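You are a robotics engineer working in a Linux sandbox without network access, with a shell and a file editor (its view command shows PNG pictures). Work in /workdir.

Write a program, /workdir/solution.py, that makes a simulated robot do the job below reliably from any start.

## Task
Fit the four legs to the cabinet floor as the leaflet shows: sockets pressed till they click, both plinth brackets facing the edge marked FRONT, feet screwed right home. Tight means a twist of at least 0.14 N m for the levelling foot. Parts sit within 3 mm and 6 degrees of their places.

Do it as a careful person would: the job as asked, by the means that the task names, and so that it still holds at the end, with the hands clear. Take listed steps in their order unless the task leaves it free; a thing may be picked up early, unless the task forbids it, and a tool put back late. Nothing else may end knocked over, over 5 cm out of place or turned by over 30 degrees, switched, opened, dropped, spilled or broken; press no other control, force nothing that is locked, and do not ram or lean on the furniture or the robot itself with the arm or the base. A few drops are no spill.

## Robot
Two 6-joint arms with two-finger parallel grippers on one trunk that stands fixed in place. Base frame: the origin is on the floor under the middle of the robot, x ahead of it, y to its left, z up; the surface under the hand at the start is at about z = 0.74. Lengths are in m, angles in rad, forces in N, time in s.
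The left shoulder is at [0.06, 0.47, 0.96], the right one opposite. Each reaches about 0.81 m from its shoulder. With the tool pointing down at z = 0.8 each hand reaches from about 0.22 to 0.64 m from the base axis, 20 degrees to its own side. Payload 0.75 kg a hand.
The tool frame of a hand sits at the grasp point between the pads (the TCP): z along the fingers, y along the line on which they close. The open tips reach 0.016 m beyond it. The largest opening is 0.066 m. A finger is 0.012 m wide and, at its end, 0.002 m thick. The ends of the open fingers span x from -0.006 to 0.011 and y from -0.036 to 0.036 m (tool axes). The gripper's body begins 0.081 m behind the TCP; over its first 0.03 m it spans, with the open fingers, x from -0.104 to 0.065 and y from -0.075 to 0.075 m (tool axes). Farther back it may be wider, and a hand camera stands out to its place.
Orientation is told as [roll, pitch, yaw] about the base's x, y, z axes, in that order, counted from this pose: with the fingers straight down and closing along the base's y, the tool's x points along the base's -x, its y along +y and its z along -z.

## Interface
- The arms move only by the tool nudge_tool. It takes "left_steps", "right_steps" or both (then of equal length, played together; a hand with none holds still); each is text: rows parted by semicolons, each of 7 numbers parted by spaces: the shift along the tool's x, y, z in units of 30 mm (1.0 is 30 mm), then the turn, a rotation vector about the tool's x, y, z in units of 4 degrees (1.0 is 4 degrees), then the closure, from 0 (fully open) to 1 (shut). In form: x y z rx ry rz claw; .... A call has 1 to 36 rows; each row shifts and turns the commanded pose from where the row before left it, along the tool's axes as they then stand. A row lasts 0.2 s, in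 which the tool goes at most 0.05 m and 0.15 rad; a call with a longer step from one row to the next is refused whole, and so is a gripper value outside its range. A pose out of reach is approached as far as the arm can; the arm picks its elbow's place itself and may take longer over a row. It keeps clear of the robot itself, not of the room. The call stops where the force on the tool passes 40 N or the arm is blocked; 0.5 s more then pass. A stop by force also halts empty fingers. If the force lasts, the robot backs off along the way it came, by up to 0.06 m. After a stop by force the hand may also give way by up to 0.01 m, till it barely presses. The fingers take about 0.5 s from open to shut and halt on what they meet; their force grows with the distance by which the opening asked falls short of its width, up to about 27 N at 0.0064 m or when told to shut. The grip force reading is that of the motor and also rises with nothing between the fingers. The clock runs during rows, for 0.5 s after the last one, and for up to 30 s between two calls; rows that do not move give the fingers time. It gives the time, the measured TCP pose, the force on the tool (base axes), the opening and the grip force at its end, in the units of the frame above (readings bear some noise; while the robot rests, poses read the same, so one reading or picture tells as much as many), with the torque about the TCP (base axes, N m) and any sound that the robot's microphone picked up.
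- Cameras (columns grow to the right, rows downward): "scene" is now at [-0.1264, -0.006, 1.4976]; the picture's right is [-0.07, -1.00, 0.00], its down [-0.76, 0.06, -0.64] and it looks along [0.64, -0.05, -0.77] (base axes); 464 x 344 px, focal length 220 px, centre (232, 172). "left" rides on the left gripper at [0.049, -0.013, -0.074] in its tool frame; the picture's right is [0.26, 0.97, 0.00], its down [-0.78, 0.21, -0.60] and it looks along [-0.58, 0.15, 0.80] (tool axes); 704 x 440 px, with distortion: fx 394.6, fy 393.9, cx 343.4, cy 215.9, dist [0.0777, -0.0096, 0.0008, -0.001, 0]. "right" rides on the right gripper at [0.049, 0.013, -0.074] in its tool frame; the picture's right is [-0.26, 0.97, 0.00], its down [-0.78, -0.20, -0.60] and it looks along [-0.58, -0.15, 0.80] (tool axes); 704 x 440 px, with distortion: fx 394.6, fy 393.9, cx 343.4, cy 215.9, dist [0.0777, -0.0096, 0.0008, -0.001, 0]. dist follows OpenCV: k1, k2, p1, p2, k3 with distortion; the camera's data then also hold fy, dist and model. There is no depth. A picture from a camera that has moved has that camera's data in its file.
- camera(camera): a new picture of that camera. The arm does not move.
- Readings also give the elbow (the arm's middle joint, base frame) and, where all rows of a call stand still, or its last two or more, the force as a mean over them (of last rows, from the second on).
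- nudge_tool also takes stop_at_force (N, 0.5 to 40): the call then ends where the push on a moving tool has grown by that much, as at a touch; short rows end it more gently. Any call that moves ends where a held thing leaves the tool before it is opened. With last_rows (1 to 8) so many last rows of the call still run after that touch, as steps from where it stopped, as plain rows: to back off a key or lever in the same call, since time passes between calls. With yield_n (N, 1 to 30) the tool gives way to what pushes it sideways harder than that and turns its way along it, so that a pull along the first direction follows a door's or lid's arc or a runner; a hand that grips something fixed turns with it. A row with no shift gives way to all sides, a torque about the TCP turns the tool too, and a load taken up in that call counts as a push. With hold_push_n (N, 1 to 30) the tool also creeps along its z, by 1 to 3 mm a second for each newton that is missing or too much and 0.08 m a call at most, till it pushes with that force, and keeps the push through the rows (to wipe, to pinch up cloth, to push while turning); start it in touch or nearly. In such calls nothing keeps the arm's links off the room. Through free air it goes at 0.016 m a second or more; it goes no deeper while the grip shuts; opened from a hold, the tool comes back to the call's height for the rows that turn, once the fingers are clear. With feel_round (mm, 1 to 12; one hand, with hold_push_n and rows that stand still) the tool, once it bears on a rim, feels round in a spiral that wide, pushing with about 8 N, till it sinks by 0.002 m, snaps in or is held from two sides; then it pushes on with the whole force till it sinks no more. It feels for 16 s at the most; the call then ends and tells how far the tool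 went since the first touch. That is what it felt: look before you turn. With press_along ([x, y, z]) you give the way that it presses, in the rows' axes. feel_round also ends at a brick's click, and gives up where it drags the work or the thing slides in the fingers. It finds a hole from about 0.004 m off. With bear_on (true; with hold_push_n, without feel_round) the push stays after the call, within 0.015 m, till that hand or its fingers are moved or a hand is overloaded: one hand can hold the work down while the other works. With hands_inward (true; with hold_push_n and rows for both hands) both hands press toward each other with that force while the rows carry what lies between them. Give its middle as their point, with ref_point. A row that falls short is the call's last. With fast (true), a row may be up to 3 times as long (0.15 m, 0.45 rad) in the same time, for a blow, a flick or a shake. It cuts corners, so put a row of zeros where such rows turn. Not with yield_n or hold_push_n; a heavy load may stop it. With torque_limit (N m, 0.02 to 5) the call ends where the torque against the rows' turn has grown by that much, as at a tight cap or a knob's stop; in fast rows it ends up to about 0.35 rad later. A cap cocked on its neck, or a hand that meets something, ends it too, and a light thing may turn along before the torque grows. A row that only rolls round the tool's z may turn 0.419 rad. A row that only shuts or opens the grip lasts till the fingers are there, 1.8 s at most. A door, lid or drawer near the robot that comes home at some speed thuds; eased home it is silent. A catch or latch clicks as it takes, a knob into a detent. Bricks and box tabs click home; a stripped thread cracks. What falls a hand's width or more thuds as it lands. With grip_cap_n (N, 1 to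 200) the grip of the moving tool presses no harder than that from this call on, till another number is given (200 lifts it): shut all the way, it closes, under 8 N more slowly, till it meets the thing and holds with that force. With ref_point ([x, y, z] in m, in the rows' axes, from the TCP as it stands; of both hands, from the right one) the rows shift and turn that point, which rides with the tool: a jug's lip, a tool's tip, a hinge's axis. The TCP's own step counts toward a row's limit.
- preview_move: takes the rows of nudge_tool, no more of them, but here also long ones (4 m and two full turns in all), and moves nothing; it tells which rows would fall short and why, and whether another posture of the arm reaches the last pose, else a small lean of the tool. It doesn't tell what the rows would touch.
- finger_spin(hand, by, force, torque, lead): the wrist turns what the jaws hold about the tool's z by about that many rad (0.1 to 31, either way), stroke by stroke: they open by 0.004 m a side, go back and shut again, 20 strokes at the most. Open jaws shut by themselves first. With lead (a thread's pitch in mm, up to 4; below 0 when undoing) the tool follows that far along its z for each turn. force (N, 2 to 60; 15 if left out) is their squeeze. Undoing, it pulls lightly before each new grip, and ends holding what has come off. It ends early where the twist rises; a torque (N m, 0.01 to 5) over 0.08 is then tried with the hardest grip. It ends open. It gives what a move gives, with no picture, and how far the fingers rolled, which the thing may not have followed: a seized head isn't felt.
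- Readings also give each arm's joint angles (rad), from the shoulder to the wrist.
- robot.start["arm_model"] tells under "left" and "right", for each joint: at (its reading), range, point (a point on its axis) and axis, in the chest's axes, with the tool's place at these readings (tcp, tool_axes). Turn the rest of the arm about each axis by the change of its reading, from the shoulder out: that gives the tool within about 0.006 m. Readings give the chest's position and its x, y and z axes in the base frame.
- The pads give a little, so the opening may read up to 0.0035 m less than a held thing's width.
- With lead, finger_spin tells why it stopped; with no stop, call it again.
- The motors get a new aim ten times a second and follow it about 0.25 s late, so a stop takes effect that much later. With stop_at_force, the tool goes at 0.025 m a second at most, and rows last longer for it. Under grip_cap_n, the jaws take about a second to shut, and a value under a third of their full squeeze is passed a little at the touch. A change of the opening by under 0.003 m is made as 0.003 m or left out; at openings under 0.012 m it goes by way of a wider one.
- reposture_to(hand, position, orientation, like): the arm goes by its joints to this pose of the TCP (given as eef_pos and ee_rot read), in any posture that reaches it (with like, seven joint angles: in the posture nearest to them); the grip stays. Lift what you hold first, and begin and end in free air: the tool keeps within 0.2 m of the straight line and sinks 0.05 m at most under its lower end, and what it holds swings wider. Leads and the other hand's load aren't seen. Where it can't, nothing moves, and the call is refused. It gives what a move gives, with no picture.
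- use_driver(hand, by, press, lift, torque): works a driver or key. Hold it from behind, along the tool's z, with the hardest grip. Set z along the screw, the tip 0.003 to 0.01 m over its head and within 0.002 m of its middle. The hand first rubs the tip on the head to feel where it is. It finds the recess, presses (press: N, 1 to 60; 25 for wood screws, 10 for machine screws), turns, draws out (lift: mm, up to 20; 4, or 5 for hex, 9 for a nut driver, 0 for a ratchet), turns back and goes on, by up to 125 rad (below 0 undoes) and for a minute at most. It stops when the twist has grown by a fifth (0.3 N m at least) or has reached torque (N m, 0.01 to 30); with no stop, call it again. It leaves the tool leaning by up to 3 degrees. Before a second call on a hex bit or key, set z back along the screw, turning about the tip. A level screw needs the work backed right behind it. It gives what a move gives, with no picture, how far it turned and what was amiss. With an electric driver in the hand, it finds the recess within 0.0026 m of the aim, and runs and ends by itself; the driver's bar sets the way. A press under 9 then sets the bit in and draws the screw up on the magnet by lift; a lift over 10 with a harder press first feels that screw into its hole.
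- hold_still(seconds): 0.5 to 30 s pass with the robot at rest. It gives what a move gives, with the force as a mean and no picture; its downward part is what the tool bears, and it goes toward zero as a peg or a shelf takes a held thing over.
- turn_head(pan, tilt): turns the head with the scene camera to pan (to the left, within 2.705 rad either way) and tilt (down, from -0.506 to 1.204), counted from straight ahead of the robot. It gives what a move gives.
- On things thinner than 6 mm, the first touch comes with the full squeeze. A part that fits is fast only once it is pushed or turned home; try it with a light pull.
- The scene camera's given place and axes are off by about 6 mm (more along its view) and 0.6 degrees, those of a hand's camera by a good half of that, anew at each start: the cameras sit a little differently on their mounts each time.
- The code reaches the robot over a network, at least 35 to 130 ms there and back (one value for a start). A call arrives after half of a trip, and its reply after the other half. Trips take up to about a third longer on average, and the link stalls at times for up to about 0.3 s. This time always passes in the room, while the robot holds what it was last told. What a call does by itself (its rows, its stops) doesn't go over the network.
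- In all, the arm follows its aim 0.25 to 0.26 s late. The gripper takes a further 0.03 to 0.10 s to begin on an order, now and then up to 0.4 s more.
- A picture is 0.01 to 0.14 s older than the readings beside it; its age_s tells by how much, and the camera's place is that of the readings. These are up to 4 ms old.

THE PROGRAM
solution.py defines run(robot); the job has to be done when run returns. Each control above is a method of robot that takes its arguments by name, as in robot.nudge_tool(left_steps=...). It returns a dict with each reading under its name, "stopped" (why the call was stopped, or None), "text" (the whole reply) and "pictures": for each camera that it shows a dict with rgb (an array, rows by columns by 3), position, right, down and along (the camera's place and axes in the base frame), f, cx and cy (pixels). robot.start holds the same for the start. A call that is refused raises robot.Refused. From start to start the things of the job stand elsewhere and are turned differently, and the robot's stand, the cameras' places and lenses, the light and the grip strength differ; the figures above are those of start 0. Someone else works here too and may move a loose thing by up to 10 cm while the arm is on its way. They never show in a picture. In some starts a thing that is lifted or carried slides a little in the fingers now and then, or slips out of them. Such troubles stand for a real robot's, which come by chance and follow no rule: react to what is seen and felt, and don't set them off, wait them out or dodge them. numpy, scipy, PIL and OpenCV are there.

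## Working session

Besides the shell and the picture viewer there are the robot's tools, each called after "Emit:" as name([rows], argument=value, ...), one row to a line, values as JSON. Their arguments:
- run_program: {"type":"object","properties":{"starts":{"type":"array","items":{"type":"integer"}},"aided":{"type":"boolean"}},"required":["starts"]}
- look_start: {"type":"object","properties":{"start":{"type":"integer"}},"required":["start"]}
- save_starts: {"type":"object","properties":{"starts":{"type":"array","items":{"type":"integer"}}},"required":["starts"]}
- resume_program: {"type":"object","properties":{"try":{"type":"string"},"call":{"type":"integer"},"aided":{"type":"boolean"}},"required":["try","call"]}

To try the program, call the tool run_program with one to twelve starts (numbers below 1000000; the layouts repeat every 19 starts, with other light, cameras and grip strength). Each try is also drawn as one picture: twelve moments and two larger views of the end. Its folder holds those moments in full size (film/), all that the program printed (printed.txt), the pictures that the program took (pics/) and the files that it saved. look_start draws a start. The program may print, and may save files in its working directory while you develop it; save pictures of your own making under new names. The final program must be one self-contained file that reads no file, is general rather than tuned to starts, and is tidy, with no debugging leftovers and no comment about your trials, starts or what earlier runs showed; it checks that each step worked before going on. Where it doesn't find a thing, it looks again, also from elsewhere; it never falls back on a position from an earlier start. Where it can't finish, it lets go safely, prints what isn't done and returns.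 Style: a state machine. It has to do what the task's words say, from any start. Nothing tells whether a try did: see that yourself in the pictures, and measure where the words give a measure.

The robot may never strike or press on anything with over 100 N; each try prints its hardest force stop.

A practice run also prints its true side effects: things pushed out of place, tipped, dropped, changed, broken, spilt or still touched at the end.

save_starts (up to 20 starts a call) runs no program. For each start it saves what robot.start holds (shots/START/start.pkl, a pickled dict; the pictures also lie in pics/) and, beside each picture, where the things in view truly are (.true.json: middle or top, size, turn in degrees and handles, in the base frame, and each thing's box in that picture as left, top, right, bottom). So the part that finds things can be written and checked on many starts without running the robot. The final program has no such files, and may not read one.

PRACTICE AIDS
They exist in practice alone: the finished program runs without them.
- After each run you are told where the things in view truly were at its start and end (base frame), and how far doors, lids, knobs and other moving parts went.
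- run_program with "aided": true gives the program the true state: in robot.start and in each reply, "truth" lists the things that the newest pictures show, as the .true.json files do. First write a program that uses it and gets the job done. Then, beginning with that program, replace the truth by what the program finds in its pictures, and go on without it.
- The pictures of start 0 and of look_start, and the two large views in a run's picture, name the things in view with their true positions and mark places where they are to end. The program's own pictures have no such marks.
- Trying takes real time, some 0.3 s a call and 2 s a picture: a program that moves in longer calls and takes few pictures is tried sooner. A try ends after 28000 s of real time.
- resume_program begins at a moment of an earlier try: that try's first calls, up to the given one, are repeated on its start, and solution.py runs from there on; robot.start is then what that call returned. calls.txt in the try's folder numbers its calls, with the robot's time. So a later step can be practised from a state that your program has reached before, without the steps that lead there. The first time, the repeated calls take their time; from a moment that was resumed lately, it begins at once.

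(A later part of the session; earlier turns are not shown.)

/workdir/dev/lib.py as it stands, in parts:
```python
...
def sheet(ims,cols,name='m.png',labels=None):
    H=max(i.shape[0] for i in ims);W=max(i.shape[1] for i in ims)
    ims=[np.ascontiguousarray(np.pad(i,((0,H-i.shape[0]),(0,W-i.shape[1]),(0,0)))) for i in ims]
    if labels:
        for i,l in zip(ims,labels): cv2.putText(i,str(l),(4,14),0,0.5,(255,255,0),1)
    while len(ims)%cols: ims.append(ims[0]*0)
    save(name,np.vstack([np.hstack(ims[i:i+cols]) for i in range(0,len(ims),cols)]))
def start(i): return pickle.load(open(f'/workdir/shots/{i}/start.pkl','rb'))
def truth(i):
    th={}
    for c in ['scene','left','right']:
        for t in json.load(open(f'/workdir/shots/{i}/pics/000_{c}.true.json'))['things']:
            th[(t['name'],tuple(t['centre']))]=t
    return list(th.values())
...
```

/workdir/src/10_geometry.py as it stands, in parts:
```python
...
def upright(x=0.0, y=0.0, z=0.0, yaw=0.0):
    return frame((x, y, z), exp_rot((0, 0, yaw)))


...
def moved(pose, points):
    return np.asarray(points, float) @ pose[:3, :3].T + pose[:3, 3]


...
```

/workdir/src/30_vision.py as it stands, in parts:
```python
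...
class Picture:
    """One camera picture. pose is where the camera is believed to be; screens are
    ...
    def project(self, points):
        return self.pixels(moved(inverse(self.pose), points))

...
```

View /workdir/tmp/m.png

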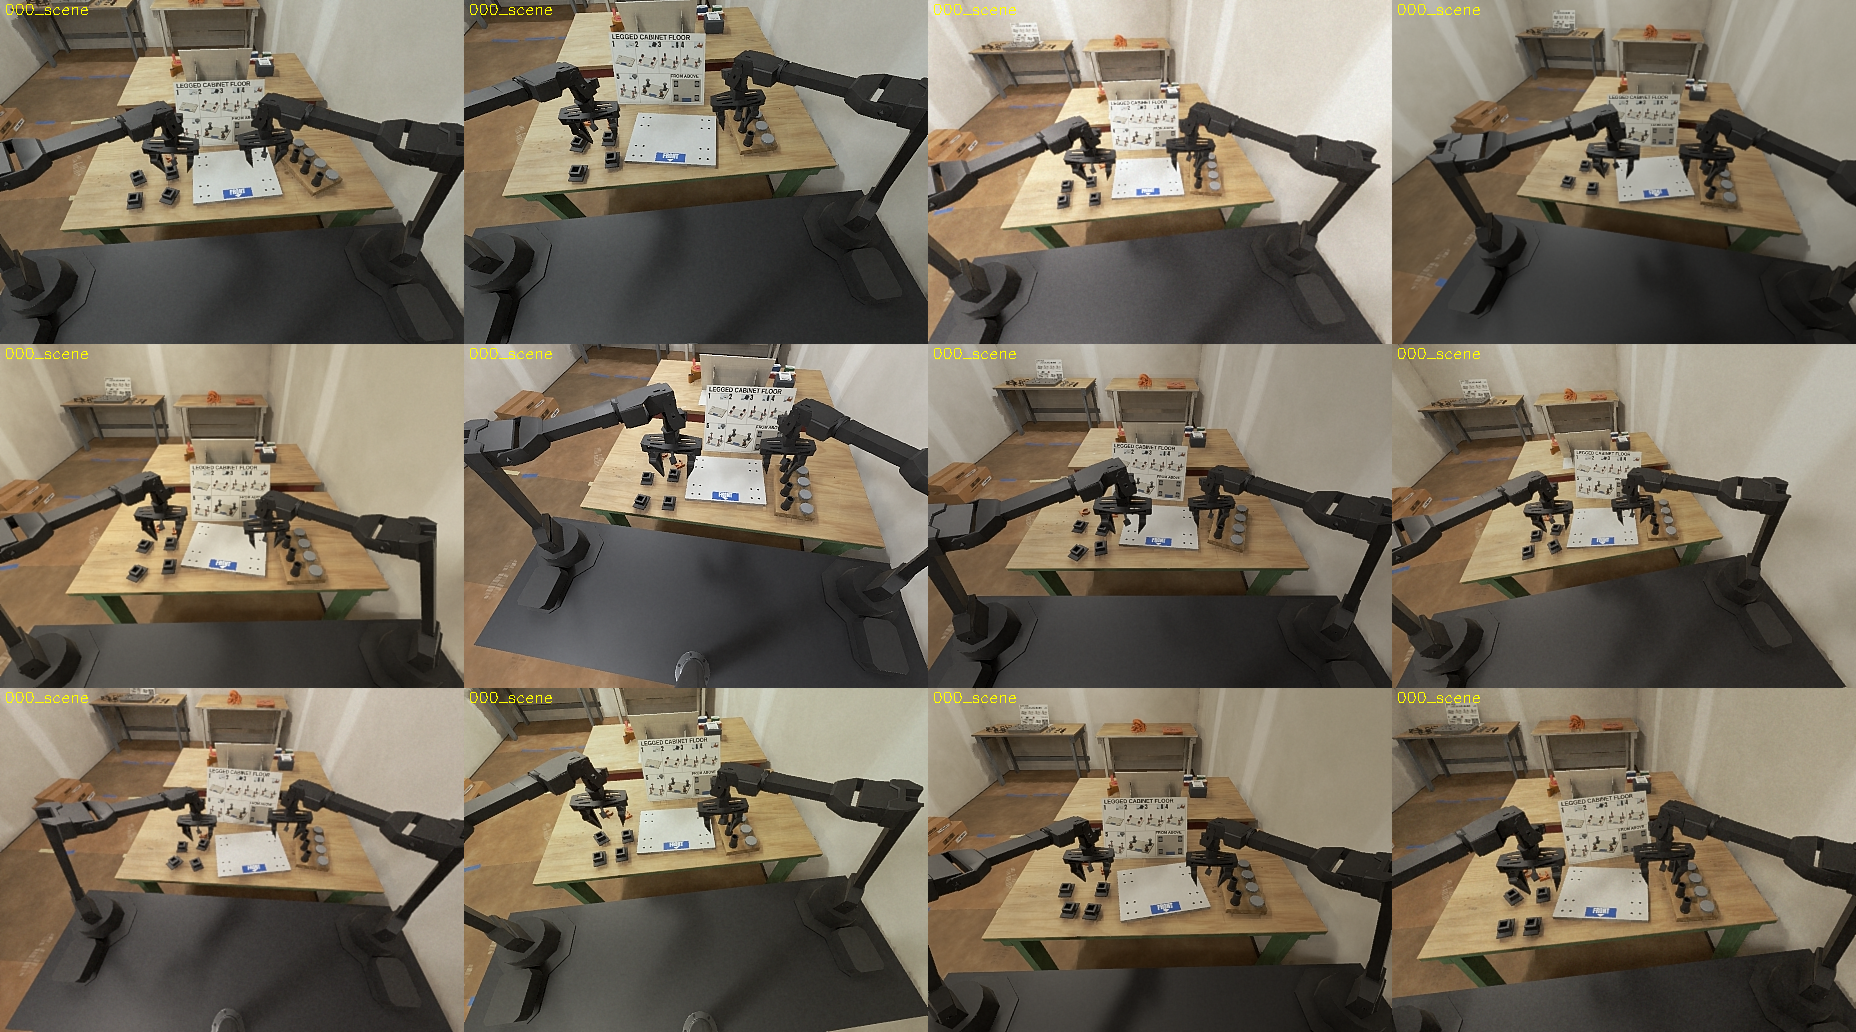

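```bash
cd /workdir && for r in 016_start1 017_start1 018_start1 019_start1; do echo == $r; grep -E "^ +(h[0-9-]+|f[0-9]+|off|seated|leave|down|grip)|snap" runs/$r/printed.txt | cut -c1-170 | head -42; done; python3 - <<'E'
import sys; sys.path.insert(0,'dev')
from lib import *
s=start(1); m=s['arm_model']['left']
for k in m: print(k,m[k])
print(s['pictures']['scene'].keys()); print([k for k in s.keys()])
E
```

```text
== 016_start1
  grip 0.03 29.8
heard: snap [ 0.1 -1.2 16.2] [ 2.48  2.76 21.94  0.93 -0.59 -0.03]
  seated [ 5.34  4.25 -1.01  1.69  1.02 -0.22]
  leave 
  grip 0.0304 30.2
  down stopped in row 4 (right hand): the force on the tool changed by as much as was asked; the commanded pose now lies on the row's line, as far along as the tool got [
  grip 0.03 29.9
  seated [ 2.83 -4.59 22.55 -2.15 -0.04 -2.51]
  leave 
== 017_start1
== 018_start1
  grip 0.0409 29.6
  down stopped in row 6 (left hand): the force on the tool changed by as much as was asked; the commanded pose now lies on the row's line, as far along as the tool got [-
  grip 0.0396 30.4
   h47 [ 1.37  1.6  49.8   0.65 -0.39  0.31] [0.5 1.9 7.5] 
   h39 [ 0.73  0.37 38.71  0.16 -0.07  0.26] [0.6 0.8 1.6] 
   h31 [ 0.54  0.31 30.17  0.06 -0.05  0.33] [ 0.2  1.6 -0.2] 
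   h23 [ 0.83  0.46 22.1   0.18 -0.06  0.34] [0.4 0.9 1.5] 
   h15 [ 0.75  0.55 15.14  0.18 -0.11  0.35] [0.2 0.3 1.8] 
   h7 [ 0.74  0.35  7.28  0.19 -0.05  0.36] [ 0.4 -0.5  1.1] 
   h0 [ 1.03  0.77 -0.17  0.2  -0.04  0.37] [1.2 1.  2. ] 
   f5 [ 1.04  0.47 -0.77  0.2  -0.04  0.37] [ 0.2  0.6 10.5] 
   f10 [ 1.    0.44 -0.85  0.09  0.08  0.31] [-0.5  1.1 14.3] 
   off [ 1.04  0.53 -0.66  0.08 -0.04  0.32] [1.3 2.  7.3] 
  leave 
== 019_start1
  grip 0.0515 30.1
   h25 [ 0.36  0.02 26.12  0.11  0.01  0.2 ] [-0.8  0.8  0.1] [-0.06, 0.05, -0.01] 
   h20 [ 0.16 -0.1  21.15  0.11  0.01  0.21] [0.1 0.6 1.8] [-0.02, 0.03, -0.06] 
   h15 [ 0.68  0.22 16.48  0.11 -0.1   0.22] [0.3 0.8 0.7] [-0.04, 0.02, -0.04] 
   h10 [ 0.09  0.08 11.9   0.11 -0.1   0.23] [ 0.2 -0.2  2.5] [-0.03, -0.01, -0.03] 
   h5 [ 0.4   0.32 11.59  0.22 -0.22  0.17] [-0.2 -0.9 13.6] [-0.44, 0.24, -0.09] 
   off [ 0.49  0.34 11.71  0.27 -0.06  0.29] [-1.1  0.1  7.4] [-0.02, -0.06, -0.04] 
at [0.71175, 0.16511, 0.0, 1.60588, -0.00035, 1.39207, 0.70965]
range [[-3.05433, 3.05433], [-1.81514, 1.22173], [0.0, 0.0], [0.03491, 3.10669], [-3.05433, 3.05433], [-1.8326, 2.19911], [-3.05433, 3.05433]]
point [[0.06, 0.47, -0.048], [0.06, 0.47, 0.0], [0.06, 0.47, 0.0], [0.1418, 0.3994, 0.2861], [0.2902, 0.2714, 0.2464], [0.3645, 0.2074, 0.2265], [0.3628, 0.2089, 0.1218]]
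axis [[0.0, 0.0, -1.0], [0.6531, 0.7573, 0.0], [0.0, 0.0, 0.0], [0.6531, 0.7573, 0.0], [-0.7421, 0.6401, 0.1989], [0.6531, 0.7572, 0.0003], [0.0161, -0.0143, 0.9998]]
slides [False, False, False, False, False, False, False]
tcp [0.3613, 0.2103, 0.0268]
tool_axes [[-0.9999, 0.0012, 0.0153], [0.0014, 0.9999, 0.0143], [-0.0153, 0.0143, -0.9998]]
dict_keys(['position', 'right', 'down', 'along', 'f', 'cx', 'cy', 'age_s', 'rgb'])
['stopped', 'text', 'time_s', 'left_eef_pos', 'left_ee_rot', 'left_wrist_force', 'left_ft_torque', 'left_opening', 'left_gripper_force', 'left_joint angles', 'left_elbow', 'right_eef_pos', 'right_ee_rot', 'right_wrist_force', 'right_ft_torque', 'right_opening', 'right_gripper_force', 'right_joint angles', 'right_elbow', 'chest position', 'chest axes', 'head pan, tilt', 'pictures', 'arm_model']
```

```bash
cd /workdir && cat runs/*/trace.txt | grep -v " camera " | sed 's/.*| //' | sed -E 's/[-0-9.]+/N/g' | cut -c1-260 | sort | uniq -c | sort -rn | head -30; cat runs/020_start1/printed.txt | cut -c1-420
```

```text
    600 
     18 stops so far: N, the hardest at N N
      5 stopped in row N (left hand): the force on the tool changed by as much as was asked; the commanded pose now lies on the row's line, as far along as the tool got
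      4 stopped in row N (right hand): the force on the tool changed by as much as was asked; the commanded pose now lies on the row's line, as far along as the tool got
      3 fingers rolled: N strokes: N stopped: the twist at the wrist rose to the torque asked for
      3 fingers rolled: N strokes: N
      2 heard: snap
      1 the right tool went since the first touch: [N, N, N] stopped in row N (right hand): it sank and bears again, or is held from two sides; the commanded pose is now the measured one
      1 the right tool went since the first touch: [N, N, N]
      1 the left tool went since the first touch: [N, N, N] heard: snap stopped in row N (left hand): it sank and bears again, or is held from two sides; the commanded pose is now the measured one
      1 the left tool went since the first touch: [N, N, N]
      1 stops so far: N, the hardest at N N stopped in row N (right hand): the force on the tool passed its limit at N N (the readings are from after the stop); the commanded pose is now the measured one
   spin [ 3.88  3.89  4.24 -1.17  0.76 33.97] [-0.7 -0.5 -0.2] [0.03, 0.02, -0.03] fingers rolled: 6.528 strokes: 5 stopped: the twist at the wrist rose to the torque asked for the twist at the wrist rose to the torque asked for
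386.1 0.0657 0.409662326706821
[([0.342, -0.122, 0.842], -86.0, 0)] [([0.434, 0.009, 0.749], -93.0, 0)] ([0.334, -0.121, 0.806], -94.0, 0) ([0.342, -0.122, 0.806], -93.0, 0)
   spin [ 3.11  4.01  4.44 -1.22  0.7  24.86] [ 0.8  1.1 -0.4] [-0.03, 0.02, -0.05] fingers rolled: 0.017 strokes: 2 stopped: the twist at the wrist rose to the torque asked for the twist at the wrist rose to the torque asked for
398.5 0.0657 0.569873507199582
[([0.342, -0.122, 0.842], -87.0, 0)] [([0.434, 0.009, 0.749], -93.0, 0)] ([0.333, -0.121, 0.806], -94.0, 0) ([0.342, -0.122, 0.806], -93.0, 0)
   spin [ 2.15  2.45  4.6  -2.05  0.58 13.4 ] [-0.4 -0.5 -0.3] [-0.03, -0.02, -0.05] fingers rolled: 0.209 strokes: 2 stopped: the twist at the wrist rose to the torque asked for the twist at the wrist rose to the torque asked for
410.8 0.0653 0.7778853420519575
[([0.342, -0.122, 0.842], -87.0, 0)] [([0.434, 0.009, 0.749], -93.0, 0)] ([0.334, -0.121, 0.806], -94.0, 0) ([0.342, -0.122, 0.806], -93.0, 0)
[{'name': 'levelling foot', 'centre': [0.342, -0.122, 0.842], 'size': [0.053, 0.053, 0.042], 'yaw': -87.0, 'tilt': 0, 'foot_top_z': [0.821, 0.863]}]
see foot 0.81 117 [-2.04 -0.09  2.22  0.06  0.33 -0.  ]
see foot 0.71 126 [-2.1   0.13 -0.19  0.15 -0.26  0.  ]
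see bracket 0.66 104 [ 2.01  0.21 -0.68  0.15 -0.26 -1.57]
saved s9.pkl call 20
```

```bash
cd /workdir && python3 - <<'E'
import sys; sys.path.insert(0,'dev')
from lib import *
ims=[]
for i in (1,9,11,12,5,15):
    p=Picture(start(i)['pictures']['scene']); b=[t for t in truth(i) if t['name']=='cabinet floor'][0]
    c=p.project(np.array([[b['centre'][0]+0.15,b['centre'][1],0.8]]))[0].astype(int)
    im=np.pad(p.rgb.astype(np.uint8),((100,100),(100,100),(0,0)))[c[1]+100-75:c[1]+100+75,c[0]+100-75:c[0]+100+75]
    ims.append(cv2.resize(im,None,fx=3,fy=3,interpolation=cv2.INTER_CUBIC)); print(i,c-75)
sheet(ims,3)
E
```

```text
1 [135  29]
9 [133  38]
11 [133  97]
12 [173  59]
5 [190  30]
15 [170  59]
```

View /workdir/tmp/m.png

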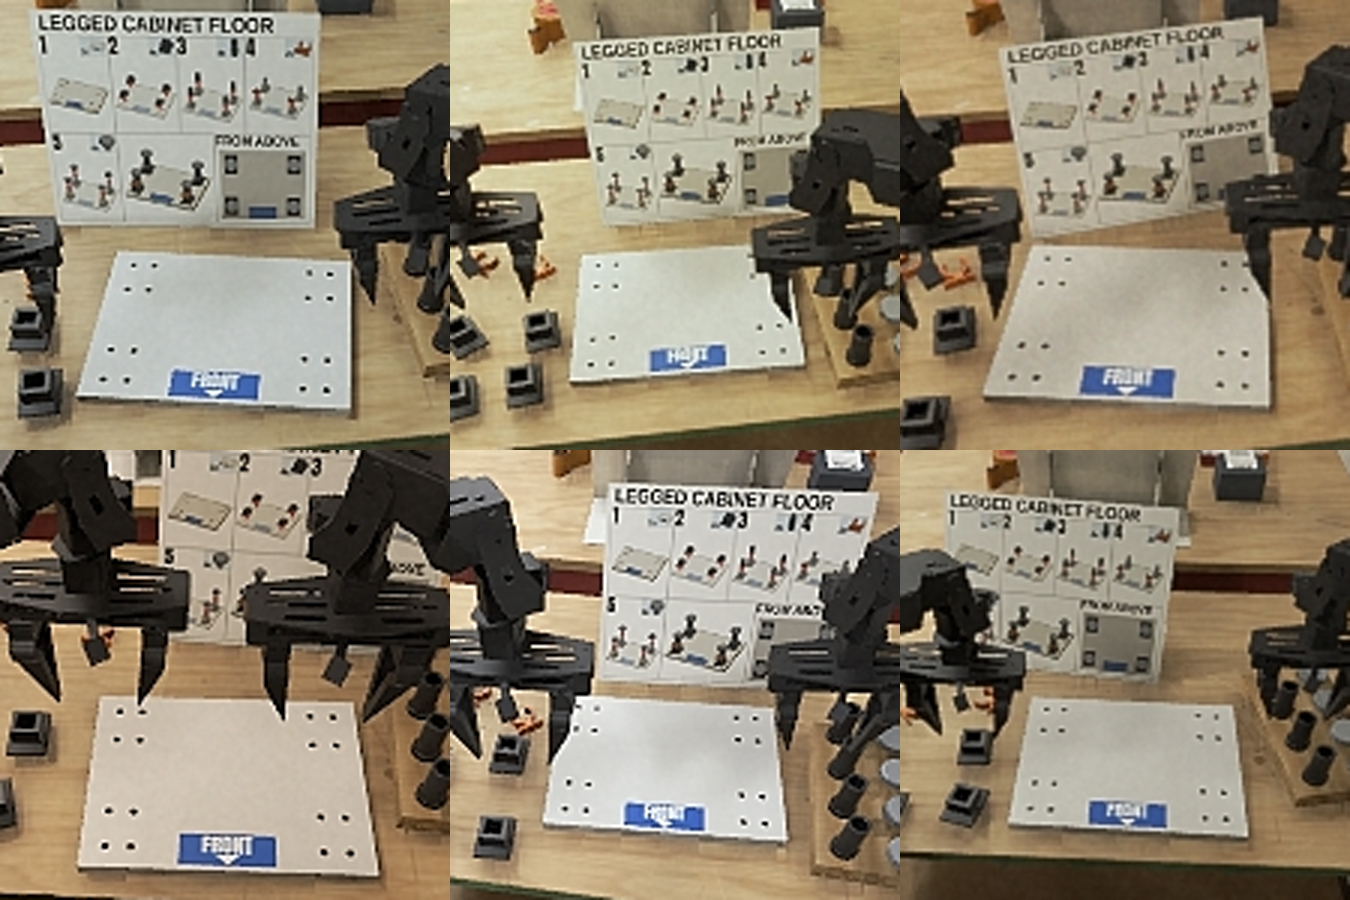

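```bash
cd /workdir && python3 - <<'E'
import sys; sys.path.insert(0,'dev')
from lib import *
D={1:((135,29),(0,0),[(56,226),(314,228),(320,13),(29,10)]),
11:((133,97),(900,0),[(1032,238),None,(1262,17),(998,48)]),
5:((190,30),(450,450),[(603,683),None,(879,492),(609,482)]),
9:((133,38),(450,0),[(604,226),None,(822,27),(573,38)]),
15:((170,59),(900,450),[None,(1160,686),(1178,507),(944,492)])}
def model(x,y,yaw,w,h,lean):
    P=np.array([(0,w/2,0),(0,-w/2,0),(h*np.sin(lean),-w/2,h*np.cos(lean)),(h*np.sin(lean),w/2,h*np.cos(lean))])
    return moved(upright(x,y,0.74,yaw),P)
pics={i:Picture(start(i)['pictures']['scene']) for i in D}
def res(v):
    out=[]
    for k,(i,(o,t,px)) in enumerate(D.items()):
        q=pics[i].project(model(*v[3+3*k:6+3*k],*v[:3]))
        for a,b in zip(q,px):
            if b: out+=list(a-((np.array(b)-t+0.5)/3-0.5+o))
    return np.array(out)
r=least_squares(res,[0.39,0.27,0.3]+[0.75,0,0]*5); print(r.x[:3],r.x[2]/DEG,r.x[3:].reshape(-1,3),np.abs(r.fun).max())
E
```

```text
[0.4271 0.3066 0.5738] 32.87457944960268 [[ 0.7831  0.0768 -0.1183]
 [ 0.7916 -0.0543  0.1317]
 [ 0.75   -0.1186  0.0961]
 [ 0.8273 -0.0453  0.0025]
 [ 0.7401  0.1157 -0.1034]] 1.14407474117192
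```

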